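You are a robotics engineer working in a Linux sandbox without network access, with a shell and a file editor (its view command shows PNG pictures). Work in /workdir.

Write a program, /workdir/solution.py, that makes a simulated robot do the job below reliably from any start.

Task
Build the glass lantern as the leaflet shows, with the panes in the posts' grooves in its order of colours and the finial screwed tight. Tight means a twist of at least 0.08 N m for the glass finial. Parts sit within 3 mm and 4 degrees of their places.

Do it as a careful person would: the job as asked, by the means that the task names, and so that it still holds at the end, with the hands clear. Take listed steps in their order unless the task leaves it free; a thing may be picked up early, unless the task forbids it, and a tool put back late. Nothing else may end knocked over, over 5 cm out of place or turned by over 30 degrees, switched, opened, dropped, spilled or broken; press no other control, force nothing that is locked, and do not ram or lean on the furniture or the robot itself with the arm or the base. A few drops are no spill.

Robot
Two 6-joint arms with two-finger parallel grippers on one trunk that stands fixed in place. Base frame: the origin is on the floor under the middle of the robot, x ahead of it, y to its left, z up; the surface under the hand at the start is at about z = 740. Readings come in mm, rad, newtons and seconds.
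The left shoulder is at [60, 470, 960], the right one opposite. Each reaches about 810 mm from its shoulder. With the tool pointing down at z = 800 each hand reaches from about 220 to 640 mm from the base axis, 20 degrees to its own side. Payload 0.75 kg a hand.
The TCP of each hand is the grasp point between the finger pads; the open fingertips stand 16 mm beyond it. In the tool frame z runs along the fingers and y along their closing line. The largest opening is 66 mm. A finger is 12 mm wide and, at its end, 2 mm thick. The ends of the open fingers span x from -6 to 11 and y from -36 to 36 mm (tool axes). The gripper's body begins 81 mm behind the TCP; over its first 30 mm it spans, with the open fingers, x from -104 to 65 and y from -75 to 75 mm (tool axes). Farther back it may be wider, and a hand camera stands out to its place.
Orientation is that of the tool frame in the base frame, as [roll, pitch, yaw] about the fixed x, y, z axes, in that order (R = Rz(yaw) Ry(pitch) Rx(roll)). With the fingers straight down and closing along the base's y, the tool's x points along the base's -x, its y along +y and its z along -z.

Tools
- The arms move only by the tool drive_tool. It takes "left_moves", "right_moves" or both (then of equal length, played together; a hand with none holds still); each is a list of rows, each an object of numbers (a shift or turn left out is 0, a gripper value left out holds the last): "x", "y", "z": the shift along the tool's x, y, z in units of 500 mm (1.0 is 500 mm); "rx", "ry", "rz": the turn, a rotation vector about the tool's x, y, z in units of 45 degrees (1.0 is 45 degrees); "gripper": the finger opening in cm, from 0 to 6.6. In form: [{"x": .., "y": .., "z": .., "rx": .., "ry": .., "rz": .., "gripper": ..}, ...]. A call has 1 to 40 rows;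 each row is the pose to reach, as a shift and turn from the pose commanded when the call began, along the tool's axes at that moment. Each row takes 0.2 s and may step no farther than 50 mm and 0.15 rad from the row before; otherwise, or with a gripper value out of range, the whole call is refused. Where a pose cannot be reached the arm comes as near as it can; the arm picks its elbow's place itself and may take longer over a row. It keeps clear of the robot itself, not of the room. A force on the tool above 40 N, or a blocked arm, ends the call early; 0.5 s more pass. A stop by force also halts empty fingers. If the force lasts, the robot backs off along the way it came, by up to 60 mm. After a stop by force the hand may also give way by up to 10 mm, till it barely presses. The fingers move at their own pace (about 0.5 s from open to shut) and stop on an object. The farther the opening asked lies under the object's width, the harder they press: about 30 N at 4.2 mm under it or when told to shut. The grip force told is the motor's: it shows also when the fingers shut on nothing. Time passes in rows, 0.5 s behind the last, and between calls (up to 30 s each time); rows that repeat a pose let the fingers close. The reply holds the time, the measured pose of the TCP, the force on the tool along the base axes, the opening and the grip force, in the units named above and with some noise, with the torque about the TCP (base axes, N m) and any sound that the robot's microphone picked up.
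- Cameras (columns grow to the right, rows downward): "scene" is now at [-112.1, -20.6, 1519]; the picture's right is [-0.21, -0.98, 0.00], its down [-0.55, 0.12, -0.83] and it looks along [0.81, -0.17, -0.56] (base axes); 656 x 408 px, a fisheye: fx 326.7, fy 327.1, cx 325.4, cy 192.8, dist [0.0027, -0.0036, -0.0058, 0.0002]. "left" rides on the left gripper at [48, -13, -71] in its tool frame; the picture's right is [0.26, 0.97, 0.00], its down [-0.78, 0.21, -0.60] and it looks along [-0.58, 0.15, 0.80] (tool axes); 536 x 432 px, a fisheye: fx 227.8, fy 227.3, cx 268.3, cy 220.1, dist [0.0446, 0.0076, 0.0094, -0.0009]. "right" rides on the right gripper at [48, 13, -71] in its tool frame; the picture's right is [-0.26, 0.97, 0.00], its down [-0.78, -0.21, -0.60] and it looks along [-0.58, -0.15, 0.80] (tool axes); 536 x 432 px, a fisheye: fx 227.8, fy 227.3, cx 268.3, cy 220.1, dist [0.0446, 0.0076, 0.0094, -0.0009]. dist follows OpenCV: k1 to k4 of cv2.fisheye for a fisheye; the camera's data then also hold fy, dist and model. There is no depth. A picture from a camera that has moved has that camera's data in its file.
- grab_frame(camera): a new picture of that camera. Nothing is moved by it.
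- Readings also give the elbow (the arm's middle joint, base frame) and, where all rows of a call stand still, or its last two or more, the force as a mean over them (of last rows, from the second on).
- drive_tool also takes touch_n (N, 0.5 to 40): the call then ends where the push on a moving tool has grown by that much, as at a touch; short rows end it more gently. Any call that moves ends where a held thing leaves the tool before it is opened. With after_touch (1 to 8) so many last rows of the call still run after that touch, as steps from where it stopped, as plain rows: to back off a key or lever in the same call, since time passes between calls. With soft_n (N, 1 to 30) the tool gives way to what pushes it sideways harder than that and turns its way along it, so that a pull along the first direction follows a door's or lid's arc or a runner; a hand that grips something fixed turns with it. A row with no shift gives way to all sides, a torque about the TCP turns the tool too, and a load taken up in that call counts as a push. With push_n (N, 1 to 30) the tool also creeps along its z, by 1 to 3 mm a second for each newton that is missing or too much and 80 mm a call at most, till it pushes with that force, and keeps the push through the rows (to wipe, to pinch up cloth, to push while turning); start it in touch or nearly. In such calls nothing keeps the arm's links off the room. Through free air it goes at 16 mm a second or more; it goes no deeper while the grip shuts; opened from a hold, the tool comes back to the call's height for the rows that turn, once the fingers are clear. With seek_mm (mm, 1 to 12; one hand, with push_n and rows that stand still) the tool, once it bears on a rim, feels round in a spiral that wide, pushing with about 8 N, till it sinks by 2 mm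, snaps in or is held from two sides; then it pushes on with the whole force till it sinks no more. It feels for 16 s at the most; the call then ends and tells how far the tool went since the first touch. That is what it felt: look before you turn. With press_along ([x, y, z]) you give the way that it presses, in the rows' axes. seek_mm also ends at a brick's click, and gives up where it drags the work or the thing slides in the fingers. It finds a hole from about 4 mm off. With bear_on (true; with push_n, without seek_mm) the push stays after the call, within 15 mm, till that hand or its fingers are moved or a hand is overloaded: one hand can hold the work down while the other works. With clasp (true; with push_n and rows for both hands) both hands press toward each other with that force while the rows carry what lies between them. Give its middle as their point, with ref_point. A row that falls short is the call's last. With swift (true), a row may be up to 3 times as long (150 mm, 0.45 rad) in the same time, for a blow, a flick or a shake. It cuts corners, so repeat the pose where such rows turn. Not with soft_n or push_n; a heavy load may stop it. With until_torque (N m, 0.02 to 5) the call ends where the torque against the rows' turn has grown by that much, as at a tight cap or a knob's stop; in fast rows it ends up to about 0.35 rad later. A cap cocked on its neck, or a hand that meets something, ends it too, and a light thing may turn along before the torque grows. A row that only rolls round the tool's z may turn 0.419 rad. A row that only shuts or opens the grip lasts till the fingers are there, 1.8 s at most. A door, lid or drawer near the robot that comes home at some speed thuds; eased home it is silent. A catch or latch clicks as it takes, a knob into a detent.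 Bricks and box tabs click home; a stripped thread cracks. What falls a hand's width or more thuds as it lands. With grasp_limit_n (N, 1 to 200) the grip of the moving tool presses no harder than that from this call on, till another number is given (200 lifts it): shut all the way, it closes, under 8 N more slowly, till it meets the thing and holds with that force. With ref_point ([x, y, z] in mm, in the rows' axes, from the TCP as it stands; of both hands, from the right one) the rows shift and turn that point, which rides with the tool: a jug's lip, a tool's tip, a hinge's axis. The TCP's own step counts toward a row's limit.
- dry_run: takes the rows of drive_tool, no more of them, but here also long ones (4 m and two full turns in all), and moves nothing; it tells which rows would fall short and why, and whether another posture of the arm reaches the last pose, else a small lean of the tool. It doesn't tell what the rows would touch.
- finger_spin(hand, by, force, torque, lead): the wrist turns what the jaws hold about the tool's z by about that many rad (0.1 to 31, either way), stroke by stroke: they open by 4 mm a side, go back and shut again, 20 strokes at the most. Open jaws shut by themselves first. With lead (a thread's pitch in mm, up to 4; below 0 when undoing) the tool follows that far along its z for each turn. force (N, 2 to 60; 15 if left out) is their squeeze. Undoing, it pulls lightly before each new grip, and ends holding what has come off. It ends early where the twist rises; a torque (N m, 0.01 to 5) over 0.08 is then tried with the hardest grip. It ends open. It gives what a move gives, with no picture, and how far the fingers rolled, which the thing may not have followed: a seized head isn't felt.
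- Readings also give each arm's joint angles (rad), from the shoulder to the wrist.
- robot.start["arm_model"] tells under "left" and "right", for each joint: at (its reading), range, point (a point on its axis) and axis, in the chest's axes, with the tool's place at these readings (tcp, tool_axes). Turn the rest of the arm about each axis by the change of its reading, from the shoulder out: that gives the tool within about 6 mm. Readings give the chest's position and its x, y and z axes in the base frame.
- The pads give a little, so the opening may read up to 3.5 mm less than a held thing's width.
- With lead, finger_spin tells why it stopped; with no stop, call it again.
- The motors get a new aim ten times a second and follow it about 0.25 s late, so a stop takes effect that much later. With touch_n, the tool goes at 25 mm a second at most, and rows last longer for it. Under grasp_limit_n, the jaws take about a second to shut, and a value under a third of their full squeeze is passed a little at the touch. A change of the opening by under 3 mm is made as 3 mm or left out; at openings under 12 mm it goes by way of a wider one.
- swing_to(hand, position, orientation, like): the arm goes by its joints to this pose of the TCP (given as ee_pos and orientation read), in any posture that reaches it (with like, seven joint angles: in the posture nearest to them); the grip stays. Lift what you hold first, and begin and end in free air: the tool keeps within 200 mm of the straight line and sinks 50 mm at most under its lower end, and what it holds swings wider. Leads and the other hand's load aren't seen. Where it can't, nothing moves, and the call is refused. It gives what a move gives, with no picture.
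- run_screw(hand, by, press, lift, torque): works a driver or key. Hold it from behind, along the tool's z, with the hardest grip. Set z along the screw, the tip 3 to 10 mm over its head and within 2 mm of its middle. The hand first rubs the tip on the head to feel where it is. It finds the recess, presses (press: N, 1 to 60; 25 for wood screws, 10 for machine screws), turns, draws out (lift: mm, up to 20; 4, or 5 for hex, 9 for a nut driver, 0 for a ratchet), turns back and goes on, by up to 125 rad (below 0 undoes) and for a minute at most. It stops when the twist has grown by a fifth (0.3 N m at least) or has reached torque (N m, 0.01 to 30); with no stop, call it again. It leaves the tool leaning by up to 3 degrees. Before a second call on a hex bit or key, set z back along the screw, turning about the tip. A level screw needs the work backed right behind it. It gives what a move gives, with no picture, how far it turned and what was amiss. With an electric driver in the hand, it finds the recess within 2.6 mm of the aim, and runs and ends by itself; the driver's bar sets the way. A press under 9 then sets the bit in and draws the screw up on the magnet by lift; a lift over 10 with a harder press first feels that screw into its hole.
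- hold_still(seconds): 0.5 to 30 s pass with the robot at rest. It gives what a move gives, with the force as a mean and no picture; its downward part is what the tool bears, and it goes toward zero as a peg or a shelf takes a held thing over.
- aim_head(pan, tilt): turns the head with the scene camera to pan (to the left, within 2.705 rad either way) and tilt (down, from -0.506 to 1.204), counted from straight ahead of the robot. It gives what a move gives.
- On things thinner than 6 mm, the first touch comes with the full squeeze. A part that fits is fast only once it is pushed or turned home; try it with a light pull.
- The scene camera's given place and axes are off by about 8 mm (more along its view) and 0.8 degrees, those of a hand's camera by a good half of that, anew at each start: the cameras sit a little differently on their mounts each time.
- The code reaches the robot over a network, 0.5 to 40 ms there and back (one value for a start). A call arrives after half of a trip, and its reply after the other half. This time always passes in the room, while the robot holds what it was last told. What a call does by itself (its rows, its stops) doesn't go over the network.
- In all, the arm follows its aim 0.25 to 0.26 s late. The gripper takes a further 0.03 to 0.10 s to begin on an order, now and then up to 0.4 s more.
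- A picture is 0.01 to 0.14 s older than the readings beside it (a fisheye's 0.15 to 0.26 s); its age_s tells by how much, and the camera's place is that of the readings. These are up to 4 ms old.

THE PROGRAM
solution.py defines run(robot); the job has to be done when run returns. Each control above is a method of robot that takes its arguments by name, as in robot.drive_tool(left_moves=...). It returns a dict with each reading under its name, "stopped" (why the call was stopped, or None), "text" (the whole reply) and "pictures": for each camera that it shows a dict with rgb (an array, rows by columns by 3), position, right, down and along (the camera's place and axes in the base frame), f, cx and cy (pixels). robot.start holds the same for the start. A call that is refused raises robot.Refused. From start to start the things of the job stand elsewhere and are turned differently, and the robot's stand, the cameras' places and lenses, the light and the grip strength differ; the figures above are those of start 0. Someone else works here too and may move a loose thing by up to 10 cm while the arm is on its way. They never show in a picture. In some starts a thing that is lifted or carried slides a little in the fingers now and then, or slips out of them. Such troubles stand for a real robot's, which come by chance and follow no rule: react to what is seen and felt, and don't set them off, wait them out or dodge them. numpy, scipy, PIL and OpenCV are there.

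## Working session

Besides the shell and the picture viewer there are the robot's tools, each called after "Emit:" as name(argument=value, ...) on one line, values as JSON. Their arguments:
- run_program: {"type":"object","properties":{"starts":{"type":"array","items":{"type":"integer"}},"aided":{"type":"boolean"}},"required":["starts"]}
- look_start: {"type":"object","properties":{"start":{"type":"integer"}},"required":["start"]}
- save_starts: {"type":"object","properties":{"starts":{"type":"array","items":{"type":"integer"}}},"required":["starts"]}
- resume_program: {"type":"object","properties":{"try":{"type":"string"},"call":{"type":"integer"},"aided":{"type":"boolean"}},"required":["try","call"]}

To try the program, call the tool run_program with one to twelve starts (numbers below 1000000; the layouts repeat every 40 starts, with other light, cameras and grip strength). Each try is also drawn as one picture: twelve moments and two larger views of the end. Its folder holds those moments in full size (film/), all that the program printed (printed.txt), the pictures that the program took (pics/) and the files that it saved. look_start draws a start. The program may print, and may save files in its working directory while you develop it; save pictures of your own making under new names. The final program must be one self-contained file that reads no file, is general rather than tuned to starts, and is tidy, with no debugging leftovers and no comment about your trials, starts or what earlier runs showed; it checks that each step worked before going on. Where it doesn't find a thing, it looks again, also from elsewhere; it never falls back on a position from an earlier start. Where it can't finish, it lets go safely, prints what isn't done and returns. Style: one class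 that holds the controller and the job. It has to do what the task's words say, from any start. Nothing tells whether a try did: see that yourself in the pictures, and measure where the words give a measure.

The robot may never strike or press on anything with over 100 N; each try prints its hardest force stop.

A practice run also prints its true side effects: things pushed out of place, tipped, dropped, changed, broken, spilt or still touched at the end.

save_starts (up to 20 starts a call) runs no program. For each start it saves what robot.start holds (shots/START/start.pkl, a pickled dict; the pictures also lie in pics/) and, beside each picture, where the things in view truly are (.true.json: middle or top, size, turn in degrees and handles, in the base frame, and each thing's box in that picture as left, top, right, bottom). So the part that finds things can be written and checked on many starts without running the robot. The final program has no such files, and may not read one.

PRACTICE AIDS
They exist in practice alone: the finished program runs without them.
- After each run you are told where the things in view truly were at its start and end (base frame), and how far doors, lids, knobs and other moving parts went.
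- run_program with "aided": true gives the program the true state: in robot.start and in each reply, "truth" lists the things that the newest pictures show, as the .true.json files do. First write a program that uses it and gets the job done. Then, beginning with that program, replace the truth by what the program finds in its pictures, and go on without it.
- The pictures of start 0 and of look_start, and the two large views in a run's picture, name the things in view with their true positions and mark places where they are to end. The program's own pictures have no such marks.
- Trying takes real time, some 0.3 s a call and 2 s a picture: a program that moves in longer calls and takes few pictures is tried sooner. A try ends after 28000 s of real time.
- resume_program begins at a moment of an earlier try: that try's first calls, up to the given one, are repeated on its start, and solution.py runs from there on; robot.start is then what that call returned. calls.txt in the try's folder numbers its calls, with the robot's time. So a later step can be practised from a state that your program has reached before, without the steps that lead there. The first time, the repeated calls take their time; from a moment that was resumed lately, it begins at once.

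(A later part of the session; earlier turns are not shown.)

```bash
cd /workdir; cmp solution.py tmp/final_058.py && echo same; wc -l solution.py; sed -n 1,420p solution.py
```

```text
same
1930 solution.py
"""Builds the glass lantern: tea light, four posts, four panes, roof and finial.

The arms are soft and read some degrees off, so one Kalman filter holds the pose of every
part together with the errors of joints and cameras.  It is fed by fitting edge models of
the parts to the pictures.  The last millimetre of each fit is found by touch.
Units: mm, rad, N.  Poses are 4x4 matrices; a part's origin is the middle of its foot.
"""
from collections import Counter
from contextlib import contextmanager, suppress
from functools import cache
from itertools import permutations, product
from types import SimpleNamespace

import cv2
import numpy as np
from scipy.spatial import ConvexHull
from scipy.spatial.transform import Rotation

SIDE = {"left": 1, "right": -1}
TOOLS = [f"{hand} tool" for hand in SIDE]
TABLE = 740.0
QUARTER = np.pi / 2

# The arms: link lengths, joint limits with a reserve, how far each joint sags and sticks, and N mm per rad.
SHOULDER, UPPER_ARM, FOREARM, HAND = (60.0, 470.0, 960.0), (59.5, 0.0, 300.0), 300.0, 199.8
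JOINT_LOW = np.array([-2.0, -1.5, 0.38, -2.7, 0.18, -2.95])
JOINT_HIGH = np.array([2.4, 1.2, 2.9, 2.7, 2.15, 2.95])
SAG = np.array([0.0, 0.020, 0.009, 0.0, 0.0, 0.0])
STICK = np.array([0.0045, 0.012, 0.006, 0.0015, 0.0015, 0.0035])
STIFFNESS = np.array([80e3, 230e3, 170e3, 85e3, 100e3, 25e3])
OPEN = 66.0
PAD, LOW_PAD = (2.5, 0.0, 8.0), (3.0, 0.0, 12.0)
# Outer corners of the gripper; each must stay ahead of the robot's own body or above it.
BULK = np.array([(x, side * y, z, 1.0) for x, y in ((-104, 30), (35, 75)) for side in (1, -1) for z in (-81, -131)])
BODY_FRONT, BODY_TOP = 195.0, 835.0

# Edges of one finger that its own camera sees (tool axes, y from the pad).
FINGER_EDGES = np.array([
    [[6.1, 0.17, 16.86], [-0.35, 0.04, 16.58]], [[-3.08, 0.41, 13.1], [-24.94, 6.37, -48.7]],
    [[8.22, 3.3, 14.78], [17.74, 22.78, -31.64]], [[9.08, 6.48, -40.32], [6.63, 4.29, -25.24]],
    [[11.2, 6.74, -44.32], [17.4, 7.38, -50.85]], [[14.31, 7.75, -55.22], [6.66, 7.72, -55.23]]])

# The parts.
PLINTH_HEIGHT, SOCKET, TENON, POST_LENGTH = 24.0, 43.0, 14.0, 129.0
PANE_WIDTH, PANE_HEIGHT, SKIRT, BOSS, STUD = 77.0, 113.0, 8.0, 43.0, 8.0
# The finial: its height on the roof when home, the thread's length, the twist to reach (N m), half a wrist stroke.
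FINIAL_HOME, THREAD, TWIST, STROKE = 45.5, 6.5, 0.15, 2.8
POSTS = [f"post {i}" for i in range(4)]
PANES = [f"pane {i}" for i in range(4)]
LARGE, SMALL = ("plinth", "roof", "pane stand", "post stand"), ("tea light", "finial")
LOOSE = ("roof", "tea light", "finial")
# Places on the table that are kept free, and for what.
PLACES = {"site": "plinth", "stand's home": "pane stand", "stand's goal": "pane stand"}
# How a part may come to rest after a fall: the height of what it is on, and its tilt.
RESTS = {"finial": ((0, 1.15), (0, QUARTER), (0, np.pi)), "tea light": ((PLINTH_HEIGHT, 0), (0, QUARTER)),
         "post": ((8, 0), (8, 0.4), (0, 1.35), (0, QUARTER)), "roof": ((135, 0),)}
# The leaflet: colours round the lantern, anticlockwise from above, and the order of fitting.
AROUND = ("teal", "yellow", "red", "blue")
FITTING = ("blue", "red", "yellow", "teal")

# Colours against the table's white, as logs: brightness, red / green, green / blue; mean and spread.
COLOURS = {
    "walnut": ((-0.85, 0.27, 0.24), (0.25, 0.08, 0.10)),
    "oak": ((-0.60, 0.23, 0.40), (0.35, 0.09, 0.14)),
    "pine": ((-0.35, 0.17, 0.30), (0.25, 0.07, 0.10)),
    "slate": ((-1.15, 0.00, -0.02), (0.30, 0.07, 0.08)),
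    "ivory": ((0.08, 0.04, 0.08), (0.10, 0.04, 0.05)),
    "flame": ((-0.35, 0.22, 0.70), (0.35, 0.15, 0.40)),
    "brass": ((-0.70, 0.22, 0.85), (0.70, 0.12, 0.35)),
    "yellow": ((-0.50, 0.21, 0.85), (0.35, 0.12, 0.25)),
    "red": ((-1.15, 0.90, 0.42), (0.40, 0.35, 0.25)),
    "blue": ((-0.75, -0.22, -0.55), (0.40, 0.20, 0.30)),
    "teal": ((-0.55, -0.70, 0.03), (0.45, 0.35, 0.13)),
}


class Setback(Exception):
    """A step did not work."""


def frame(p=(0, 0, 0), turn=(0, 0, 0)):
    """Pose from a position and a rotation vector; both may be stacked."""
    p, turn = np.broadcast_arrays(np.asarray(p, float), np.asarray(turn, float))
    m = np.zeros(p.shape[:-1] + (4, 4))
    m[..., :3, :3], m[..., :3, 3], m[..., 3, 3] = Rotation.from_rotvec(turn.copy()).as_matrix(), p, 1
    return m


def upright(x=0.0, y=0.0, z=0.0, yaw=0.0):
    """Level pose from a position and a heading, or a stack of them."""
    x, y, z, yaw = np.broadcast_arrays(x, y, z, yaw)
    return frame(np.stack([x, y, z], -1), yaw[..., None] * np.array([0.0, 0.0, 1.0]))


def twist(v):
    return frame(v[..., :3], v[..., 3:])


def untwist(m):
    return np.r_[m[:3, 3], Rotation.from_matrix(m[:3, :3]).as_rotvec()]


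def inv(m):
    return np.linalg.inv(m)


def carry(m, points):
    return points @ np.swapaxes(m[..., :3, :3], -1, -2) + m[..., None, :3, 3]


def adjoint(m):
    out = np.zeros((6, 6))
    out[:3, :3] = out[3:, 3:] = m[:3, :3]
    out[:3, 3:] = np.cross(m[:3, 3], m[:3, :3].T).T
    return out


def spin(axis, angle):
    """Rotation matrix about x, y or z (0, 1, 2)."""
    i, j, m = (axis + 1) % 3, (axis + 2) % 3, np.eye(3)
    m[i, i] = m[j, j] = np.cos(angle)
    m[j, i], m[i, j] = np.sin(angle), -np.sin(angle)
    return m


def heading(m):
    return np.arctan2(m[1, 0], m[0, 0])


def wrap(angle, period=2 * np.pi):
    return (angle + period / 2) % period - period / 2


def forward(hand, q):
    """Tool pose, and a point on and the direction of each joint's axis."""
    s, r, p = -SIDE[hand], np.eye(3), np.multiply(SHOULDER, (1, SIDE[hand], 1))
    links = ((2, s, (0, 0, 0)), (1, 1, UPPER_ARM), (1, 1, (0, 0, FOREARM)),
             (2, s, (0, 0, 0)), (1, 1, (0, 0, 0)), (2, s, (0, 0, HAND)))
    points, axes, tool = [], [], np.eye(4)
    for angle, (axis, sign, link) in zip(q, links):
        points.append(p)
        axes.append(sign * r[:, axis])
        r = r @ spin(axis, sign * angle)
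        p = p + r @ link
    tool[:3, :3], tool[:3, 3] = r, p
    return tool, np.array(points), np.array(axes)


def inverse(hand, tool):
    """Joint angles (elbow up) for a tool pose, or for a stack of them; out of reach the arm is stretched."""
    s, upper, bend = -SIDE[hand], np.hypot(UPPER_ARM[0], UPPER_ARM[2]), np.arctan2(UPPER_ARM[0], UPPER_ARM[2])
    x, y, z = (tool[..., :3, 3] - HAND * tool[..., :3, 2] - np.multiply(SHOULDER, (1, SIDE[hand], 1))).T
    elbow = np.arccos(np.clip((x * x + y * y + z * z - upper ** 2 - FOREARM ** 2) / (2 * upper * FOREARM), -1, 1))
    waist = np.arctan2(y, x)
    lift = np.arctan2(np.hypot(x, y), z) - np.arctan2(FOREARM * np.sin(elbow), upper + FOREARM * np.cos(elbow))
    a, b, c = (tool[..., i, :3].T for i in range(3))
    a, b = np.cos(waist) * a + np.sin(waist) * b, np.cos(waist) * b - np.sin(waist) * a
    a, c = np.cos(lift + elbow) * a - np.sin(lift + elbow) * c, np.sin(lift + elbow) * a + np.cos(lift + elbow) * c
    return np.array([s * waist, lift - bend, elbow + bend, s * np.arctan2(b[2], a[2]),
                     np.arccos(np.clip(c[2], -1, 1)), s * np.arctan2(c[1], -c[0])]).T


def mount(hand):
    """Where a hand's camera is meant to sit on the tool."""
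    s, m = SIDE[hand], frame((48, -13 * SIDE[hand], -70.5))
    axes = [[0.2555 * s, -0.7755, -0.578], [0.967, 0.2055 * s, 0.153 * s], [0.0, -0.5975, 0.802]]
    m[:3, :3] = Rotation.from_matrix(axes).as_matrix()
    return m


def square(hx, hy, z, x=0.0, y=0.0):
    return np.array([(x + hx, y + hy, z), (x - hx, y + hy, z), (x - hx, y - hy, z), (x + hx, y - hy, z)], float)


def circle(r, z):
    a = np.arange(32) * np.pi / 16
    return np.c_[r * np.cos(a), r * np.sin(a), np.full(32, z)]


def grid(*axes):
    return np.array(list(product(*axes)), float)


def rim(corners):
    """The edges round a polygon."""
    return np.stack([corners, np.roll(corners, 1, 0)], 1)


def walls(low, high):
    """The edges of a block between two polygons."""
    return np.r_[rim(low), rim(high), np.stack([low, high], 1)]


def solid(*corners):
    """Convex body: its corners, and its faces as rows (normal, offset)."""
    corners = np.concatenate(corners)
    hull = ConvexHull(corners)
    return SimpleNamespace(corners=corners[hull.vertices], faces=np.unique(hull.equations.round(4), axis=0))


def placed(body, m):
    normals = body.faces[:, :3] @ m[:3, :3].T
    return SimpleNamespace(corners=carry(m, body.corners), faces=np.c_[normals, body.faces[:, 3] - normals @ m[:3, 3]])


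def along(edges, weights, count):
    """Points spread over edges in proportion to their weights, and the edges' directions there."""
    ends = np.cumsum(weights)
    at = (np.arange(count) + 0.5) * ends[-1] / count
    i = np.searchsorted(ends, at)
    run = edges[i, 1] - edges[i, 0]
    return edges[i, 1] - run * ((ends[i] - at) / weights[i])[:, None], run / np.linalg.norm(run, axis=1)[:, None]


def shape(edges, solids, paint, outlines=(), period=2 * np.pi):
    """A part's model.  Paint maps colours to points in the part; outlines are its round bodies."""
    edges = np.concatenate(edges)
    lengths = np.linalg.norm(edges[:, 1] - edges[:, 0], axis=1)
    cloud = np.concatenate([along(edges, lengths, int(lengths.sum() / 6))[0]] + [s.corners for s in solids])
    return SimpleNamespace(edges=edges, solids=solids, paint=paint, outlines=outlines, period=period, cloud=cloud,
                           half=np.ptp(cloud, axis=0) / 2, middle=upright(z=cloud[:, 2].max() / 2))


def resting(model, floor, tilt):
    """A part's pose with this tilt, over a point of the table, with its lowest point this high."""
    tilted = frame(turn=(0, tilt, 0)) @ inv(model.middle)
    return upright(z=TABLE + floor - carry(tilted, model.cloud)[:, 2].min()) @ tilted


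def block(hx, hy, height, paint):
    low, high = square(hx, hy, 0), square(hx, hy, height)
    return shape([walls(low, high)], [solid(low, high)], paint, period=np.pi)


def make_shapes():
    h = PLINTH_HEIGHT
    low, high = square(64, 64, 0), square(64, 64, h)
    sockets = [rim(square(5.9, 5.9, h, x, y)) for x, y, _ in square(SOCKET, SOCKET, 0)]
    ring = [rim(circle(22.4, h + 6)), rim(circle(19.9, h + 6))]
    spots = grid((-54, -27, 0, 27, 54), (-54, -27, 0, 27, 54), (h,))
    plinth = shape([walls(low, high)] + ring + sockets, [solid(low, high)], {"walnut": spots}, period=QUARTER)

    w, g, e = 9.0, 2.7, 4.1
    section = np.array([(w, w), (g, w), (g, e), (-g, e), (-g, w), (-w, w), (-w, -w),
                        (w, -w), (w, -g), (e, -g), (e, g), (w, g)])
    foot, top = (np.c_[section, np.full(12, z)] for z in (TENON, POST_LENGTH))
    tenon, shoulder = (square(5.1, 5.1, 0), square(5.1, 5.1, TENON)), square(w, w, TENON)
    post = shape([rim(top), rim(shoulder), np.stack([foot, top], 1)[[0, 1, 4, 5, 6, 7, 8, 11]], walls(*tenon)],
                 [solid(shoulder, square(w, w, POST_LENGTH)), solid(*tenon)],
                 {"oak": np.r_[grid((-7, 7), (-7, 7), (50, 90, 127)), grid((0,), (0,), (3, 5, 7, 9))]})

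    hem, low, high = square(55.4, 55.4, 0), square(58, 58, SKIRT), square(58, 58, 11)
    flat, boss = square(39.7, 39.7, 23.6), solid(circle(15.9, 23.6), circle(15.9, BOSS))
    roof = shape([rim(hem), walls(low, high), rim(flat), rim(circle(15.9, BOSS))],
                 [solid(hem, hem + (0, 0, SKIRT)), solid(low, high), solid(square(52, 52, 11), flat), boss,
                  solid(square(2, 2, BOSS), square(2, 2, BOSS + STUD))],
                 {"slate": grid((-51, -25, 25, 51), (-51, -25, 25, 51), (11,))}, [boss], QUARTER)

    body = solid(circle(19.2, 0), circle(19.2, 18.2))
    light = shape([rim(circle(19.2, 18.2))], [body, solid(square(3, 3, 18), square(2, 2, 38))],
                  {"ivory": circle(14, 18)[::4], "flame": grid((0,), (0,), (24, 27, 30, 33))}, [body], 0)

    knob = solid(circle(9, 9), circle(14, 12.7), circle(14, 22), circle(10, 26), circle(4, 28))
    finial = shape([rim(circle(8.9, 0)), rim(circle(14, 22))], [knob, solid(circle(8.9, 0), circle(8.9, 9))],
                   {"teal": np.r_[circle(9, 20)[::4], [(0, 0, 23)]], "brass": circle(6, 2)[::6]}, [knob], 0)

    return {"plinth": plinth, "post": post, "roof": roof, "tea light": light, "finial": finial,
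            "pane": block(PANE_WIDTH / 2, 2, PANE_HEIGHT, {"glass": grid((-28, 0, 28), (0,), (60, 100))}),
            "post stand": block(110, 35, 22, {"pine": grid((-100, -55, 0, 55, 100), (-26, 26), (22,))}),
            "pane stand": block(108, 60, 26, {"pine": grid((-100, 0, 100), (-53, 0, 53), (26,))})}


@cache
def finger_solids(opening):
    out = []
    for s in (1, -1):
        blade = np.array([(-2, 0, 17), (7.6, 0, 17), (-2, 2.4, 17), (7.6, 2.4, 17), (-26, 6.5, -53), (11, 6.5, -44),
                          (-26, 26, -40), (19, 25, -36), (19, 7, -53)])
        for corners in (blade, grid((-27, 21), (7, 42), (-38, -81))):
            out.append(solid((corners + (0, opening / 2, 0)) * (1, s, 1)))
    return out


@cache
def gripper_solids(hand, opening):
    rail, bracket = solid(grid((-35, 35), (-75, 75), (-81, -125))), solid(grid((-104, 40), (-30, 30), (-81, -150)))
    camera = solid(carry(mount(hand), grid((-14, 14), (-14, 14), (-22, 4))))
    return finger_solids(opening) + [rail, bracket, camera]


def leaning(tilt):
    """The tool pointing down and this much toward +x, with its camera on the low side."""
    return frame(turn=np.multiply.outer(np.pi - np.asarray(tilt), (0, 1, 0)))


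def grasps(height, width, headings, tilts, best, shifts=0, pad=PAD):
    """Ways to take a part at this height, shifted from its middle for each tilt: tool poses in its frame, and costs."""
    turn, tilt = grid(np.arange(headings) * 2 * np.pi / headings, tilts).T
    poses = upright(z=height, yaw=turn) @ upright(np.resize(shifts, len(tilt))) @ leaning(tilt) @ inv(frame(pad))
    return SimpleNamespace(poses=poses, cost=0.6 * np.square(tilt - best), width=width,
                           opening=min(width + 20, OPEN) if width else OPEN)


def is_poised(tools):
    """Which tool poses come from above, with the fingers closing level and the gripper's body off the table."""
    return (tools[..., 2, 2] < 0) & (np.abs(tools[..., 2, :2] + (0.07, 0)) < (0.74, 0.3)).all(-1)


def worth(ease, options):
    """How good grasps are that leave the joints this much ease; -1 if out of reach."""
    return np.where(ease > 0.03, np.minimum(ease, 3 * ease - 0.3) - options.cost, -1)


def loss(score):
    return np.square(0.55 - score)


def held_at(options, places):
    """The same grasps about each of several places in a part."""
    return SimpleNamespace(poses=(places[:, None] @ options.poses).reshape(-1, 4, 4),
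                           cost=np.tile(options.cost, len(places)), width=options.width, opening=options.opening)


def pickups(heights, width, headings):
    """Ways to take a fallen part: square to its axis, at one of these heights and with any lean."""
    tilts = np.arange(0.45, 2.6, 0.075)
    options = grasps(0, width, headings, np.r_[tilts, -tilts], 0, pad=LOW_PAD)
    options.opening = width + 14
    return held_at(options, upright(z=heights))


def make_grasps():
    tilts = np.array([0, 0.15, 0.3, 0.45, 0.6, 0.68, 0.75, 0.83, 0.9])
    return {"plinth": grasps(PLINTH_HEIGHT + 4, 45, 12, tilts, 0.1, pad=(4, 0, 14)),
            "tea light": grasps(16, 38, 24, tilts, 0.1, pad=(3, 0, 10)),
            "post": grasps(POST_LENGTH - 21, 18, 4, tilts, 0.2),
            "pane": grasps(PANE_HEIGHT - 17, 4, 2, tilts[:8], 0.15, np.maximum(50 * tilts[:8] - 27, 0)),
            "roof": grasps(36, 32, 12, tilts, 0.1),
            "finial": grasps(18, 28, 24, tilts, 0.0, pad=(2, 0, 11)),
            "fallen post": pickups((82, 108, 56, 30), 18, 4),
            "fallen tea light": pickups((11,), 38, 12),
            "fallen finial": pickups((17,), 28, 12),
            "raising": grasps(POST_LENGTH - 21, 18, 4, tilts[4:], 0.6, pad=LOW_PAD),
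            "screwing": grasps(17, 28, 24, (0,), 0.0, pad=(0, 0, 8)),
            "pulling": grasps(55, 4, 1, tilts[3:7], 0.5, -22),
            "pushing": grasps(13, 0, 1, tilts[2:7], 0.4, -5, pad=(-2, 0, 17))}


QUARTERS = upright(yaw=np.arange(4) * QUARTER)
# The ways round that a post can fill the same room.
POST_WAYS = np.r_[QUARTERS, frame((0, 0, POST_LENGTH + TENON), (0, np.pi, 0)) @ QUARTERS]
# Where the parts belong, in the plinth's frame.
POST_SEATS = QUARTERS @ upright(-SOCKET, -SOCKET, PLINTH_HEIGHT - TENON)
PANE_SEATS = (QUARTERS[:, None] @ upright(0, -SOCKET, PLINTH_HEIGHT) @ QUARTERS[::2]).reshape(8, 4, 4)
ROOF_SEATS = QUARTERS @ upright(z=PLINTH_HEIGHT - TENON + POST_LENGTH - SKIRT)
LIGHT_SEATS = upright(z=PLINTH_HEIGHT, yaw=np.arange(12) * np.pi / 6)
FINIAL_SEATS = LIGHT_SEATS @ upright(z=ROOF_SEATS[0, 2, 3] + FINIAL_HOME - PLINTH_HEIGHT)
# Close fits (for a pane, its stand): their depth, the part's half diagonal, and how it is worked in.
FITS = {"post": SimpleNamespace(depth=TENON, radius=7.3, tilt=0.24, off=-3, on=1, push=1.6, caught=1.5),
        "pane": SimpleNamespace(depth=20, radius=28.6, tilt=0.12, off=-4, on=1, push=1.6, caught=1.5),
        "tea light": SimpleNamespace(depth=6, radius=19.2, tilt=0.1, off=-3, on=1, push=1.6, caught=1.2),
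        "roof": SimpleNamespace(depth=SKIRT, radius=76, tilt=0.05, off=5, on=-4, push=0, caught=0)}
CORNERS = np.arange(0.5, 4) * QUARTER
SEATS = {"roof": ROOF_SEATS, "tea light": LIGHT_SEATS, "finial": FINIAL_SEATS}


def tipped(fit):
    """A part's poses on the rim of its fit, tipped toward each corner."""
    return frame((0, 0, fit.depth), fit.tilt * np.c_[-np.sin(CORNERS), np.cos(CORNERS), 0 * CORNERS])


def project(view, points):
    """Fisheye picture coordinates of points in the camera's axes."""
    r = np.hypot(points[..., 0], points[..., 1]) + 1e-9
    t = np.arctan2(r, points[..., 2])
    k, t2 = view.dist, t * t
    d = t * (1 + t2 * (k[0] + t2 * (k[1] + t2 * (k[2] + t2 * k[3])))) / r
    return points[..., :2] * d[..., None] * view.focal + view.centre


def pixels(view, uv):
    """Row and column of each picture point, held within the picture."""
    uv = np.clip(uv + 0.5, 0, np.array(view.open.shape[::-1]) - 1).astype(int)
    return uv[..., 1], uv[..., 0]


def exposed(eye, points, solids):
    """The points in a body that none of its other solids hides."""
    for body in solids:
        within = (points @ body.faces[:, :3].T + body.faces[:, 3]).max(1) < 0.3
        points = points[within | ~hidden(eye, points, [body], -0.3)]
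    return points


def hidden(eye, points, solids, grown):
    """Which points lie behind or in one of the solids, each grown by that much."""
    out, rays = np.zeros(len(points), bool), points - eye
    for body in solids:
        slope = rays @ body.faces[:, :3].T + 1e-12
        t = (grown - body.faces[:, 3] - body.faces[:, :3] @ eye) / slope
        out |= np.where(slope < 0, t, 0).max(1).clip(0) < np.where(slope > 0, t, 1).min(1).clip(None, 1)
    return out


class LanternBuilder:
    """The controller and the job."""

    def __init__(self, robot):
        self.robot, self.reading = robot, robot.start
        self.random = np.random.default_rng(0)
        self.shapes, self.grasps = make_shapes(), make_grasps()
        self.nodes, self.cov = {}, np.zeros((0, 0))
        self.joints, self.aim, self.opening, self.casts = {}, {}, {}, {}
        self.doubtful, self.seated, self.held = {}, set(), None
        self.front, self.turn, self.moves = None, 0, Counter()
        self.add("head", None, np.eye(4), (0, 0, 0, 0, 0, 0))
        self.add("scene", "head", np.eye(4), (6, 6, 10, 0.012, 0.012, 0.012))
        for hand in SIDE:
            self.add(f"{hand} shoulder", None, np.eye(4), (4, 4, 3, 0.001, 0.001, 0))
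            self.add(f"{hand} arm", f"{hand} shoulder", np.eye(4), (0.02, 0.015, 0.015, 0.05, 0.03, 0.03))
```

Emit:
run_program(starts=[556,557,558,559,560,561,562,563,564,565,566,567])

```text
start 556: the program ran to its end; ended at 663 s after 403 calls; force stops 0; side effects: none; picture: runs/059_start556/film.png
truly, at the start (base frame, mm): lantern plinth middle [322.0, 35.0, 755.0], turned -87.0 degrees; grooved corner post middle [522.0, 373.0, 812.0], turned -78.0 degrees; grooved corner post middle [533.0, 319.0, 812.0], turned -78.0 degrees; grooved corner post middle [544.0, 265.0, 812.0], turned 12.0 degrees; grooved corner post middle [555.0, 212.0, 812.0], turned -168.0 degrees; teal lantern pane middle [415.0, -128.0, 802.0], turned -50.0 degrees; yellow lantern pane middle [353.0, -179.0, 802.0], turned -50.0 degrees; red lantern pane middle [484.0, -216.0, 802.0], turned -50.0 degrees; blue lantern pane middle [425.0, -265.0, 802.0], turned -50.0 degrees; battery tea light middle [447.0, 30.0, 759.0], turned 127.0 degrees; lantern roof middle [348.0, 218.0, 765.0], turned 6.0 degrees; glass finial middle [269.0, -79.0, 754.0], turned -98.0 degrees; pane stand middle [419.0, -198.0, 753.0], turned -50.0 degrees; post stand middle [538.0, 292.0, 751.0], turned -78.0 degrees
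truly, at the end (base frame, mm): lantern plinth middle [300.0, 25.0, 755.0], turned -79.0 degrees; grooved corner post middle [350.0, -9.0, 814.0], turned 101.0 degrees; grooved corner post middle [250.0, 60.0, 815.0], turned -81.0 degrees; grooved corner post middle [266.0, -25.0, 814.0], turned 10.0 degrees; red lantern pane middle [258.0, 17.0, 820.0], turned -80.0 degrees; blue lantern pane middle [307.0, -17.0, 820.0], turned 10.0 degrees; lantern roof middle [300.0, 25.0, 897.0], turned 9.0 degrees; glass finial middle [300.0, 25.0, 929.0], turned -23.0 degrees; pane stand middle [418.0, -199.0, 753.0], turned -50.0 degrees; post stand middle [535.0, 293.0, 751.0], turned -79.0 degrees
The lantern is built.

start 557: the program ran to its end; ended at 701 s after 419 calls; force stops 0; side effects: none; picture: runs/059_start557/film.png
truly, at the start (base frame, mm): lantern plinth middle [573.0, -20.0, 755.0], turned 179.0 degrees; grooved corner post middle [490.0, 321.0, 812.0], turned -88.0 degrees; grooved corner post middle [491.0, 266.0, 812.0], turned -88.0 degrees; grooved corner post middle [493.0, 211.0, 812.0], turned 2.0 degrees; grooved corner post middle [494.0, 156.0, 812.0], turned -178.0 degrees; teal lantern pane middle [380.0, -148.0, 802.0], turned -69.0 degrees; yellow lantern pane middle [305.0, -176.0, 802.0], turned -69.0 degrees; red lantern pane middle [417.0, -254.0, 802.0], turned -69.0 degrees; blue lantern pane middle [345.0, -281.0, 802.0], turned -69.0 degrees; battery tea light middle [401.0, 15.0, 759.0], turned -80.0 degrees; lantern roof middle [319.0, 222.0, 765.0], turned -155.0 degrees; glass finial middle [556.0, -171.0, 754.0], turned -109.0 degrees; pane stand middle [361.0, -215.0, 753.0], turned -69.0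 degrees; post stand middle [492.0, 238.0, 751.0], turned -88.0 degrees
truly, at the end (base frame, mm): lantern plinth middle [296.0, -12.0, 755.0], turned 101.0 degrees; grooved corner post middle [245.0, 22.0, 814.0], turned -80.0 degrees; grooved corner post middle [262.0, -62.0, 814.0], turned 10.0 degrees; grooved corner post middle [346.0, -45.0, 814.0], turned 101.0 degrees; teal lantern pane middle [253.0, -20.0, 820.0], turned -79.0 degrees; yellow lantern pane middle [304.0, -54.0, 820.0], turned 10.0 degrees; lantern roof middle [296.0, -11.0, 896.0], turned -170.0 degrees; glass finial middle [296.0, -11.0, 929.0], turned 92.0 degrees; pane stand middle [361.0, -215.0, 753.0], turned -69.0 degrees; post stand middle [488.0, 239.0, 751.0], turned -88.0 degrees
Setback: the post 0 has slid too far in the fingers
The lantern is built.

start 558: the program ran to its end; ended at 815 s after 473 calls; force stops 0; side effects: none; picture: runs/059_start558/film.png
truly, at the start (base frame, mm): lantern plinth middle [377.0, 156.0, 755.0], turned 105.0 degrees; grooved corner post middle [559.0, 391.0, 812.0], turned -90.0 degrees; grooved corner post middle [558.0, 336.0, 812.0], turned -90.0 degrees; grooved corner post middle [558.0, 281.0, 812.0], turned 0.0 degrees; grooved corner post middle [557.0, 226.0, 812.0], turned 180.0 degrees; teal lantern pane middle [544.0, -69.0, 802.0], turned -116.0 degrees; yellow lantern pane middle [472.0, -34.0, 802.0], turned -116.0 degrees; red lantern pane middle [491.0, -168.0, 802.0], turned -116.0 degrees; blue lantern pane middle [423.0, -134.0, 802.0], turned -116.0 degrees; battery tea light middle [637.0, -218.0, 759.0], turned 99.0 degrees; lantern roof middle [395.0, 351.0, 765.0], turned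 -76.0 degrees; glass finial middle [499.0, 154.0, 754.0], turned -49.0 degrees; pane stand middle [482.0, -101.0, 753.0], turned -116.0 degrees; post stand middle [558.0, 309.0, 751.0], turned -90.0 degrees; lantern leaflet middle [739.0, 82.0, 873.0], turned -91.0 degrees
truly, at the end (base frame, mm): lantern plinth middle [373.0, -60.0, 755.0], turned 170.0 degrees; grooved corner post middle [338.0, -10.0, 814.0], turned -101.0 degrees; grooved corner post middle [323.0, -95.0, 814.0], turned -11.0 degrees; grooved corner post middle [407.0, -110.0, 815.0], turned 78.0 degrees; yellow lantern pane middle [330.0, -53.0, 820.0], turned -100.0 degrees; red lantern pane middle [365.0, -103.0, 820.0], turned 169.0 degrees; lantern roof middle [373.0, -61.0, 897.0], turned -12.0 degrees; glass finial middle [372.0, -61.0, 929.0], turned -176.0 degrees
Setback: there is no free way for the arm
The lantern is built.

start 559: the program ran to its end; ended at 882 s after 508 calls; force stops 0; side effects: none; picture: runs/059_start559/film.png
truly, at the start (base frame, mm): lantern plinth middle [376.0, -60.0, 755.0], turned -95.0 degrees; grooved corner post middle [556.0, 195.0, 812.0], turned -68.0 degrees; grooved corner post middle [577.0, 144.0, 812.0], turned -68.0 degrees; grooved corner post middle [598.0, 93.0, 812.0], turned 22.0 degrees; grooved corner post middle [619.0, 42.0, 812.0], turned -158.0 degrees; teal lantern pane middle [582.0, -164.0, 802.0], turned -90.0 degrees; yellow lantern pane middle [502.0, -164.0, 802.0], turned -90.0 degrees; red lantern pane middle [578.0, -276.0, 802.0], turned -90.0 degrees; blue lantern pane middle [502.0, -276.0, 802.0], turned -90.0 degrees; battery tea light middle [402.0, -190.0, 759.0], turned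 64.0 degrees; lantern roof middle [424.0, 236.0, 765.0], turned 13.0 degrees; glass finial middle [671.0, -79.0, 754.0], turned -158.0 degrees; pane stand middle [540.0, -220.0, 753.0], turned -90.0 degrees
truly, at the end (base frame, mm): lantern plinth middle [366.0, -70.0, 755.0], turned -110.0 degrees; grooved corner post middle [340.0, -15.0, 814.0], turned -110.0 degrees; grooved corner post middle [311.0, -96.0, 814.0], turned -21.0 degrees; grooved corner post middle [393.0, -125.0, 814.0], turned 70.0 degrees; yellow lantern pane middle [326.0, -55.0, 820.0], turned -110.0 degrees; red lantern pane middle [352.0, -110.0, 820.0], turned -20.0 degrees; lantern roof middle [367.0, -70.0, 896.0], turned 70.0 degrees; glass finial middle [367.0, -70.0, 929.0], turned 61.0 degrees
Setback: the grooves of post 3 face another way
The lantern is built.

start 560: the program ran to its end; ended at 697 s after 436 calls; force stops 0; side effects: none; picture: runs/059_start560/film.png
truly, at the start (base frame, mm): lantern plinth middle [474.0, 9.0, 755.0], turned 16.0 degrees; grooved corner post middle [498.0, 343.0, 812.0], turned -86.0 degrees; grooved corner post middle [501.0, 288.0, 812.0], turned -86.0 degrees; grooved corner post middle [505.0, 233.0, 812.0], turned 4.0 degrees; grooved corner post middle [509.0, 178.0, 812.0], turned -176.0 degrees; teal lantern pane middle [567.0, -211.0, 802.0], turned -121.0 degrees; yellow lantern pane middle [498.0, -170.0, 802.0], turned -121.0 degrees; red lantern pane middle [506.0, -305.0, 802.0], turned -121.0 degrees; blue lantern pane middle [441.0, -266.0, 802.0], turned -121.0 degrees; battery tea light middle [330.0, -101.0, 759.0], turned 74.0 degrees; lantern roof middle [355.0, 293.0, 765.0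], turned 135.0 degrees; glass finial middle [294.0, 60.0, 754.0], turned -148.0 degrees; pane stand middle [502.0, -237.0, 753.0], turned -121.0 degrees; post stand middle [503.0, 261.0, 751.0], turned -86.0 degrees
truly, at the end (base frame, mm): lantern plinth middle [321.0, -12.0, 755.0], turned 1.0 degrees; grooved corner post middle [365.0, -53.0, 814.0], turned 90.0 degrees; grooved corner post middle [277.0, 30.0, 815.0], turned -90.0 degrees; grooved corner post middle [279.0, -55.0, 814.0], turned 0.0 degrees; yellow lantern pane middle [278.0, -13.0, 820.0], turned -89.0 degrees; red lantern pane middle [321.0, -54.0, 820.0], turned -179.0 degrees; lantern roof middle [321.0, -12.0, 896.0], turned 180.0 degrees; glass finial middle [321.0, -12.0, 929.0], turned -30.0 degrees; post stand middle [501.0, 261.0, 751.0], turned -87.0 degrees; pane stand middle [502.0, -237.0, 753.0], turned -121.0 degrees
Setback: stopped in row 7 (left hand): the held thing left the tool; the commanded pose is now the measured one
The lantern is built.

start 561: the program ran to its end; ended at 690 s after 432 calls; force stops 0; side effects: none; picture: runs/059_start561/film.png
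truly, at the start (base frame, mm): lantern plinth middle [452.0, 86.0, 755.0], turned -6.0 degrees; grooved corner post middle [563.0, 426.0, 812.0], turned -98.0 degrees; grooved corner post middle [555.0, 372.0, 812.0], turned -98.0 degrees; grooved corner post middle [547.0, 318.0, 812.0], turned -8.0 degrees; grooved corner post middle [539.0, 263.0, 812.0], turned 172.0 degrees; teal lantern pane middle [411.0, -72.0, 802.0], turned -67.0 degrees; yellow lantern pane middle [337.0, -103.0, 802.0], turned -67.0 degrees; red lantern pane middle [451.0, -176.0, 802.0], turned -67.0 degrees; blue lantern pane middle [380.0, -206.0, 802.0], turned -67.0 degrees; battery tea light middle [303.0, 153.0, 759.0], turned -163.0 degrees; lantern roof middle [388.0, 283.0, 765.0], turned 48.0 degrees; glass finial middle [573.0, 79.0, 754.0], turned -50.0 degrees; pane stand middle [394.0, -139.0, 753.0], turned -67.0 degrees; post stand middle [551.0, 345.0, 751.0], turned -98.0 degrees
truly, at the end (base frame, mm): lantern plinth middle [312.0, 39.0, 755.0], turned 22.0 degrees; grooved corner post middle [256.0, 63.0, 814.0], turned -70.0 degrees; grooved corner post middle [288.0, -17.0, 814.0], turned 21.0 degrees; grooved corner post middle [368.0, 16.0, 814.0], turned 112.0 degrees; teal lantern pane middle [273.0, 23.0, 820.0], turned -68.0 degrees; yellow lantern pane middle [328.0, -1.0, 820.0], turned -158.0 degrees; lantern roof middle [312.0, 39.0, 896.0], turned 21.0 degrees; glass finial middle [312.0, 39.0, 929.0], turned 86.0 degrees; post stand middle [550.0, 345.0, 751.0], turned -98.0 degrees
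The lantern is built.

start 562: the program ran to its end; ended at 799 s after 472 calls; force stops 0; side effects: none; picture: runs/059_start562/film.png
truly, at the start (base frame, mm): lantern plinth middle [377.0, 79.0, 755.0], turned -120.0 degrees; grooved corner post middle [515.0, 436.0, 812.0], turned -83.0 degrees; grooved corner post middle [522.0, 382.0, 812.0], turned -83.0 degrees; grooved corner post middle [529.0, 327.0, 812.0], turned 7.0 degrees; grooved corner post middle [536.0, 273.0, 812.0], turned -173.0 degrees; teal lantern pane middle [639.0, 17.0, 802.0], turned -99.0 degrees; yellow lantern pane middle [560.0, 29.0, 802.0], turned -99.0 degrees; red lantern pane middle [619.0, -93.0, 802.0], turned -99.0 degrees; blue lantern pane middle [543.0, -82.0, 802.0], turned -99.0 degrees; battery tea light middle [346.0, -50.0, 759.0], turned 67.0 degrees; lantern roof middle [402.0, 363.0, 765.0], turned -89.0 degrees; glass finial middle [706.0, -188.0, 754.0], turned -139.0 degrees; post stand middle [526.0, 355.0, 751.0], turned -83.0 degrees; pane stand middle [590.0, -32.0, 753.0], turned -99.0 degrees
truly, at the end (base frame, mm): lantern plinth middle [354.0, -46.0, 755.0], turned -96.0 degrees; grooved corner post middle [392.0, -93.0, 814.0], turned 83.0 degrees; grooved corner post middle [315.0, 1.0, 814.0], turned -98.0 degrees; grooved corner post middle [307.0, -84.0, 814.0], turned -7.0 degrees; grooved corner post middle [401.0, -7.0, 814.0], turned 173.0 degrees; yellow lantern pane middle [311.0, -42.0, 820.0], turned -96.0 degrees; red lantern pane middle [349.0, -88.0, 820.0], turned 173.0 degrees; lantern roof middle [354.0, -46.0, 896.0], turned -97.0 degrees; glass finial middle [354.0, -46.0, 929.0], turned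 97.0 degrees; post stand middle [523.0, 355.0, 751.0], turned -83.0 degrees
Setback: the pane 3 is not seen where it should be
The lantern is built.

start 563: the program ran to its end; ended at 716 s after 426 calls; force stops 0; side effects: none; picture: runs/059_start563/film.png
truly, at the start (base frame, mm): lantern plinth middle [343.0, 26.0, 755.0], turned -67.0 degrees; grooved corner post middle [495.0, 248.0, 812.0], turned -80.0 degrees; grooved corner post middle [505.0, 194.0, 812.0], turned -80.0 degrees; grooved corner post middle [515.0, 140.0, 812.0], turned 10.0 degrees; grooved corner post middle [525.0, 86.0, 812.0], turned -170.0 degrees; teal lantern pane middle [434.0, -230.0, 802.0], turned -113.0 degrees; yellow lantern pane middle [361.0, -198.0, 802.0], turned -113.0 degrees; red lantern pane middle [387.0, -332.0, 802.0], turned -113.0 degrees; blue lantern pane middle [316.0, -301.0, 802.0], turned -113.0 degrees; battery tea light middle [443.0, -98.0, 759.0], turned -115.0 degrees; lantern roof middle [314.0, 195.0, 765.0], turned -102.0 degrees; glass finial middle [503.0, 2.0, 754.0], turned -179.0 degrees; pane stand middle [374.0, -265.0, 753.0], turned -113.0 degrees; lantern leaflet middle [701.0, -125.0, 873.0], turned -88.0 degrees
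truly, at the end (base frame, mm): lantern plinth middle [291.0, -12.0, 755.0], turned -91.0 degrees; grooved corner post middle [333.0, -55.0, 814.0], turned 88.0 degrees; grooved corner post middle [248.0, 32.0, 814.0], turned -92.0 degrees; grooved corner post middle [247.0, -54.0, 814.0], turned -2.0 degrees; teal lantern pane middle [289.0, -54.0, 820.0], turned 178.0 degrees; blue lantern pane middle [248.0, -11.0, 820.0], turned -91.0 degrees; lantern roof middle [291.0, -11.0, 896.0], turned -92.0 degrees; glass finial middle [291.0, -11.0, 929.0], turned 76.0 degrees; pane stand middle [374.0, -265.0, 753.0], turned -113.0 degrees
The lantern is built.

start 564: the program ran to its end; ended at 717 s after 420 calls; force stops 0; side effects: none; picture: runs/059_start564/film.png
truly, at the start (base frame, mm): lantern plinth middle [535.0, 28.0, 755.0], turned 29.0 degrees; grooved corner post middle [577.0, 352.0, 812.0], turned -111.0 degrees; grooved corner post middle [557.0, 300.0, 812.0], turned -111.0 degrees; grooved corner post middle [538.0, 249.0, 812.0], turned -21.0 degrees; grooved corner post middle [519.0, 198.0, 812.0], turned 159.0 degrees; teal lantern pane middle [478.0, -141.0, 802.0], turned -84.0 degrees; yellow lantern pane middle [399.0, -150.0, 802.0], turned -84.0 degrees; red lantern pane middle [487.0, -253.0, 802.0], turned -84.0 degrees; blue lantern pane middle [411.0, -261.0, 802.0], turned -84.0 degrees; battery tea light middle [304.0, -167.0, 759.0], turned 22.0 degrees; lantern roof middle [371.0, 258.0, 765.0], turned 36.0 degrees; glass finial middle [358.0, -37.0, 754.0], turned 97.0 degrees; pane stand middle [443.0, -201.0, 753.0], turned -84.0 degrees; lantern leaflet middle [770.0, 19.0, 873.0], turned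 -85.0 degrees
truly, at the end (base frame, mm): lantern plinth middle [324.0, -28.0, 755.0], turned 28.0 degrees; grooved corner post middle [265.0, -10.0, 814.0], turned -64.0 degrees; grooved corner post middle [342.0, 30.0, 814.0], turned -154.0 degrees; grooved corner post middle [305.0, -86.0, 814.0], turned 27.0 degrees; grooved corner post middle [382.0, -46.0, 814.0], turned 116.0 degrees; teal lantern pane middle [343.0, -66.0, 820.0], turned -153.0 degrees; red lantern pane middle [303.0, 9.0, 820.0], turned -153.0 degrees; blue lantern pane middle [285.0, -48.0, 820.0], turned -63.0 degrees; lantern roof middle [323.0, -28.0, 896.0], turned 117.0 degrees; glass finial middle [323.0, -28.0, 929.0], turned -27.0 degrees; pane stand middle [443.0, -201.0, 753.0], turned -84.0 degrees
Setback: stopped in row 15 (left hand): the held thing left the tool; the commanded pose is now the measured one
The lantern is built.

start 565: the program ran to its end; ended at 797 s after 458 calls; force stops 0; side effects: none; picture: runs/059_start565/film.png
truly, at the start (base frame, mm): lantern plinth middle [487.0, 67.0, 755.0], turned -172.0 degrees; grooved corner post middle [589.0, 357.0, 812.0], turned -104.0 degrees; grooved corner post middle [576.0, 304.0, 812.0], turned -104.0 degrees; grooved corner post middle [562.0, 251.0, 812.0], turned -14.0 degrees; grooved corner post middle [549.0, 197.0, 812.0], turned 166.0 degrees; teal lantern pane middle [543.0, -88.0, 802.0], turned -97.0 degrees; yellow lantern pane middle [464.0, -79.0, 802.0], turned -97.0 degrees; red lantern pane middle [527.0, -199.0, 802.0], turned -97.0 degrees; blue lantern pane middle [451.0, -190.0, 802.0], turned -97.0 degrees; battery tea light middle [331.0, -280.0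, 759.0], turned -107.0 degrees; lantern roof middle [311.0, 189.0, 765.0], turned 49.0 degrees; pane stand middle [495.0, -139.0, 753.0], turned -97.0 degrees; post stand middle [569.0, 277.0, 751.0], turned -104.0 degrees
truly, at the end (base frame, mm): lantern plinth middle [300.0, -31.0, 755.0], turned -171.0 degrees; grooved corner post middle [250.0, 4.0, 814.0], turned -81.0 degrees; grooved corner post middle [264.0, -81.0, 814.0], turned 7.0 degrees; grooved corner post middle [349.0, -67.0, 814.0], turned 98.0 degrees; yellow lantern pane middle [257.0, -38.0, 820.0], turned -81.0 degrees; red lantern pane middle [306.0, -74.0, 820.0], turned -171.0 degrees; lantern roof middle [300.0, -31.0, 896.0], turned 8.0 degrees; glass finial middle [300.0, -31.0, 929.0], turned -172.0 degrees
The lantern is built.

start 566: the program ran to its end; ended at 811 s after 480 calls; force stops 0; side effects: none; picture: runs/059_start566/film.png
truly, at the start (base frame, mm): lantern plinth middle [487.0, 9.0, 755.0], turned 178.0 degrees; grooved corner post middle [518.0, 333.0, 812.0], turned -114.0 degrees; grooved corner post middle [496.0, 283.0, 812.0], turned -114.0 degrees; grooved corner post middle [473.0, 232.0, 812.0], turned -24.0 degrees; grooved corner post middle [451.0, 182.0, 812.0], turned 156.0 degrees; teal lantern pane middle [435.0, -129.0, 802.0], turned -89.0 degrees; yellow lantern pane middle [355.0, -130.0, 802.0], turned -89.0 degrees; red lantern pane middle [435.0, -241.0, 802.0], turned -89.0 degrees; blue lantern pane middle [358.0, -242.0, 802.0], turned -89.0 degrees; battery tea light middle [616.0, -139.0, 759.0], turned 0.0 degrees; lantern roof middle [306.0, 144.0, 765.0], turned -100.0 degrees; glass finial middle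 [274.0, -72.0, 754.0], turned 113.0 degrees; pane stand middle [395.0, -186.0, 753.0], turned -89.0 degrees; post stand middle [485.0, 258.0, 751.0], turned -114.0 degrees
truly, at the end (base frame, mm): lantern plinth middle [298.0, 20.0, 755.0], turned -159.0 degrees; grooved corner post middle [243.0, 45.0, 815.0], turned -72.0 degrees; grooved corner post middle [273.0, -35.0, 814.0], turned 20.0 degrees; grooved corner post middle [353.0, -5.0, 814.0], turned 109.0 degrees; teal lantern pane middle [313.0, -20.0, 820.0], turned -160.0 degrees; blue lantern pane middle [258.0, 5.0, 820.0], turned -70.0 degrees; lantern roof middle [298.0, 20.0, 896.0], turned -71.0 degrees; glass finial middle [298.0, 20.0, 929.0], turned -87.0 degrees; pane stand middle [395.0, -185.0, 753.0], turned -89.0 degrees; post stand middle [483.0, 258.0, 751.0], turned -114.0 degrees
Setback: stopped in row 4 (left hand): the held thing left the tool; the commanded pose is now the measured one
Setback: the pane 2 has slid too far in the fingers
The lantern is built.

start 567: the program ran to its end; ended at 717 s after 430 calls; force stops 0; side effects: none; picture: runs/059_start567/film.png
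truly, at the start (base frame, mm): lantern plinth middle [363.0, 52.0, 755.0], turned 82.0 degrees; grooved corner post middle [555.0, 251.0, 812.0], turned -85.0 degrees; grooved corner post middle [560.0, 196.0, 812.0], turned -85.0 degrees; grooved corner post middle [564.0, 142.0, 812.0], turned 5.0 degrees; grooved corner post middle [569.0, 87.0, 812.0], turned -175.0 degrees; teal lantern pane middle [530.0, -135.0, 802.0], turned -93.0 degrees; yellow lantern pane middle [450.0, -130.0, 802.0], turned -93.0 degrees; red lantern pane middle [520.0, -246.0, 802.0], turned -93.0 degrees; blue lantern pane middle [443.0, -242.0, 802.0], turned -93.0 degrees; battery tea light middle [478.0, 3.0, 759.0], turned -165.0 degrees; lantern roof middle [330.0, 233.0, 765.0], turned -129.0 degrees; glass finial middle [286.0, -197.0, 754.0], turned 38.0 degrees; post stand middle [562.0, 169.0, 751.0], turned -85.0 degrees; pane stand middle [485.0, -188.0, 753.0], turned -93.0 degrees
truly, at the end (base frame, mm): lantern plinth middle [323.0, -75.0, 755.0], turned 90.0 degrees; grooved corner post middle [280.0, -31.0, 814.0], turned -91.0 degrees; grooved corner post middle [280.0, -117.0, 814.0], turned -1.0 degrees; grooved corner post middle [366.0, -118.0, 814.0], turned 90.0 degrees; teal lantern pane middle [323.0, -118.0, 820.0], turned 179.0 degrees; blue lantern pane middle [280.0, -74.0, 820.0], turned -91.0 degrees; lantern roof middle [323.0, -74.0, 896.0], turned -90.0 degrees; glass finial middle [323.0, -74.0, 929.0], turned -10.0 degrees
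The lantern is built.
```

```bash
cd /workdir; ls runs/059_start558; ls dev; grep -n "def screw" -A75 solution.py | sed -n 1,130p
```

```text
calls.txt
film
film.png
pics
printed.txt
solution.py
a1.py
a2.py
a3.py
a4.py
a5.py
a6.py
a7.py
a8.py
a9.py
b1.py
b2.py
b3.py
b4.py
b5.py
ba.py
base.py
dbg.py
dk.py
e1.py
e10.py
e11.py
e12.py
e13.py
e14.py
e15.py
e16.py
e2.py
e3.py
e4.py
e5.py
e6.py
e7.py
e8.py
e9.py
ed.py
f1.py
f10.py
f11.py
f12.py
f13.py
f2.py
f3.py
f4.py
f5.py
f6.py
f7.py
f8.py
f9.py
final.py
fing.py
fronts.json
g1.py
g2.py
g3.py
h1.py
j1.py
j2.py
j3.py
j4.py
j5.py
j6.py
j7.py
j8.py
j9.sh
k1.py
lay.py
layouts.json
lg.sh
mk.sh
mock.py
montage.py
o1.py
o2.py
o3.py
o4.py
off.py
p1.py
p2.py
p3.py
p3s.sh
p4.py
p5.py
p6.py
p7.py
p8.py
p9.py
plot.py
q1.py
q2.py
q3.py
q4.py
r1.py
r2.py
r3.py
res.sh
rv.py
s1.py
s2.py
s3.py
sf.py
sh.py
shm.py
st.py
t1.py
tab.py
tr.py
v1.py
vis.py
w1.py
x1.py
x10.py
x11.py
x12.py
x13.py
x14.py
x15.py
x16.py
x17.py
x18.py
x19.py
x2.py
x20.py
x21.py
x22.py
x23.py
x3.py
x4.py
x5.py
x6.py
x7.py
x8.py
x9.py
xc.py
xl.py
z1.py
1819:    def screw(self, hand, step):
1820-        """Bears lightly on the finial and turns it by one stroke.  Tells if the twist stopped that."""
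1821-        tool = self.tool(hand)
1822-        self.slide(hand, self.pushing(hand, tool, tool[:3, 3], (0, 0, -3.0)), free=False)
1823-        return self.roll(hand, STROKE, step, until_torque=TWIST)
1824-
1825-    def start_thread(self, plan):
1826-        """Sets the finial on the stud and turns it, and lets go only when it has taken."""
1827-        hand, name = plan.hand, plan.name
1828-
1829-        def lower(height, step, **options):
1830-            pose = self.pose("roof") @ upright(z=FINIAL_HOME + height, yaw=heading(self.between("roof", name)))
1831-            self.steer(hand, name, [pose], step, **options)
1832-            return self.finial_offset(hand)
1833-
1834-        self.lift(plan)
1835-        self.bring(hand, name, self.place(plan) @ upright(z=35))
1836-        self.roll(hand, -STROKE, 0.4)
1837-        for _ in range(4):
1838-            for height in (28, THREAD + 10, THREAD + 4):
1839-                lower(height, 4)
1840-            if np.hypot(*lower(THREAD - 1, 1, free=False)[:2]) < 2.5:
1841-                self.screw(hand, 0.16)
1842-                offset = self.finial_offset(hand)
1843-                if np.hypot(*offset[:2]) < 2 and offset[2] < THREAD + 0.5:
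1844-                    self.attach(name, "roof")
1845-                    self.held = None
1846-                    return self.tighten(plan)
1847-                self.roll(hand, -STROKE, 0.16)
1848-        raise Setback("the finial does not take the thread")
1849-
1850-    def tighten(self, plan):
1851-        """Screws the finial on until the twist stops two strokes running, the second a slow one."""
1852-        hand, name, stops = plan.hand, plan.name, 0
1853-        for _ in range(14):
1854-            self.grip(hand, plan.options.opening)
1855-            self.roll(hand, -STROKE, 0.4)
1856-            for _ in range(2):
1857-                self.finial_offset(hand)
1858-                yaw = heading(self.tool(hand) @ inv(plan.options.poses[0]))
1859-                goal = upright(*self.pose(name)[:3, 3], yaw) @ plan.options.poses[0]
1860-                if np.abs((self.tool(hand) - goal)[:3, 3]).max() < 1.5:
1861-                    break
1862-                self.slide(hand, goal)
1863-            self.clasp(hand, name, plan.options.width)
1864-            stops = stops + 1 if self.screw(hand, 0.04 if stops else 0.16) else 0
1865-            self.loosen("plinth", (0.3, 0.3, 0, 0, 0, 0.04 if stops else 0.003))
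1866-            if stops == 2:
1867-                self.release(plan, "roof")
1868-                if self.finial_offset(hand)[2] > 2.5:
1869-                    raise Setback("the finial is stuck above its seat")
1870-                return self.seated.add(name)
1871-        raise Setback("the finial does not get tight")
1872-
1873-    # ------------------------------------------------------------------ the job
1874-
1875-    def clear_hands(self):
1876-        """Takes both arms aside, with what they still hold."""
1877-        plan = self.held
1878-        if plan and self.grip(plan.hand, 0) < plan.options.width - 3:
1879-            self.held, self.doubtful[plan.name] = None, (self.pose(plan.name)[:2, 3], [])
1880-            self.reset(plan.name, *self.nodes[plan.name].origin, (2, 2, 0.5, 0.02, 0.02, 0.03))
1881-        for hand in SIDE:
1882-            if not self.is_parked(hand):
1883-                if not (self.held and self.held.hand == hand):
1884-                    self.grip(hand, min(self.opening[hand] + 20, OPEN))
1885-                self.rise_clear(hand)
1886-                self.park(hand)
1887-
1888-    def recover(self, anew=False):
1889-        """Finds out where things are after a setback.  To begin anew, the part in the hand is then put back."""
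1890-        self.clear_hands()
1891-        self.review()
1892-        if anew and self.held:
1893-            self.put_back()
1894-            self.recover()
```

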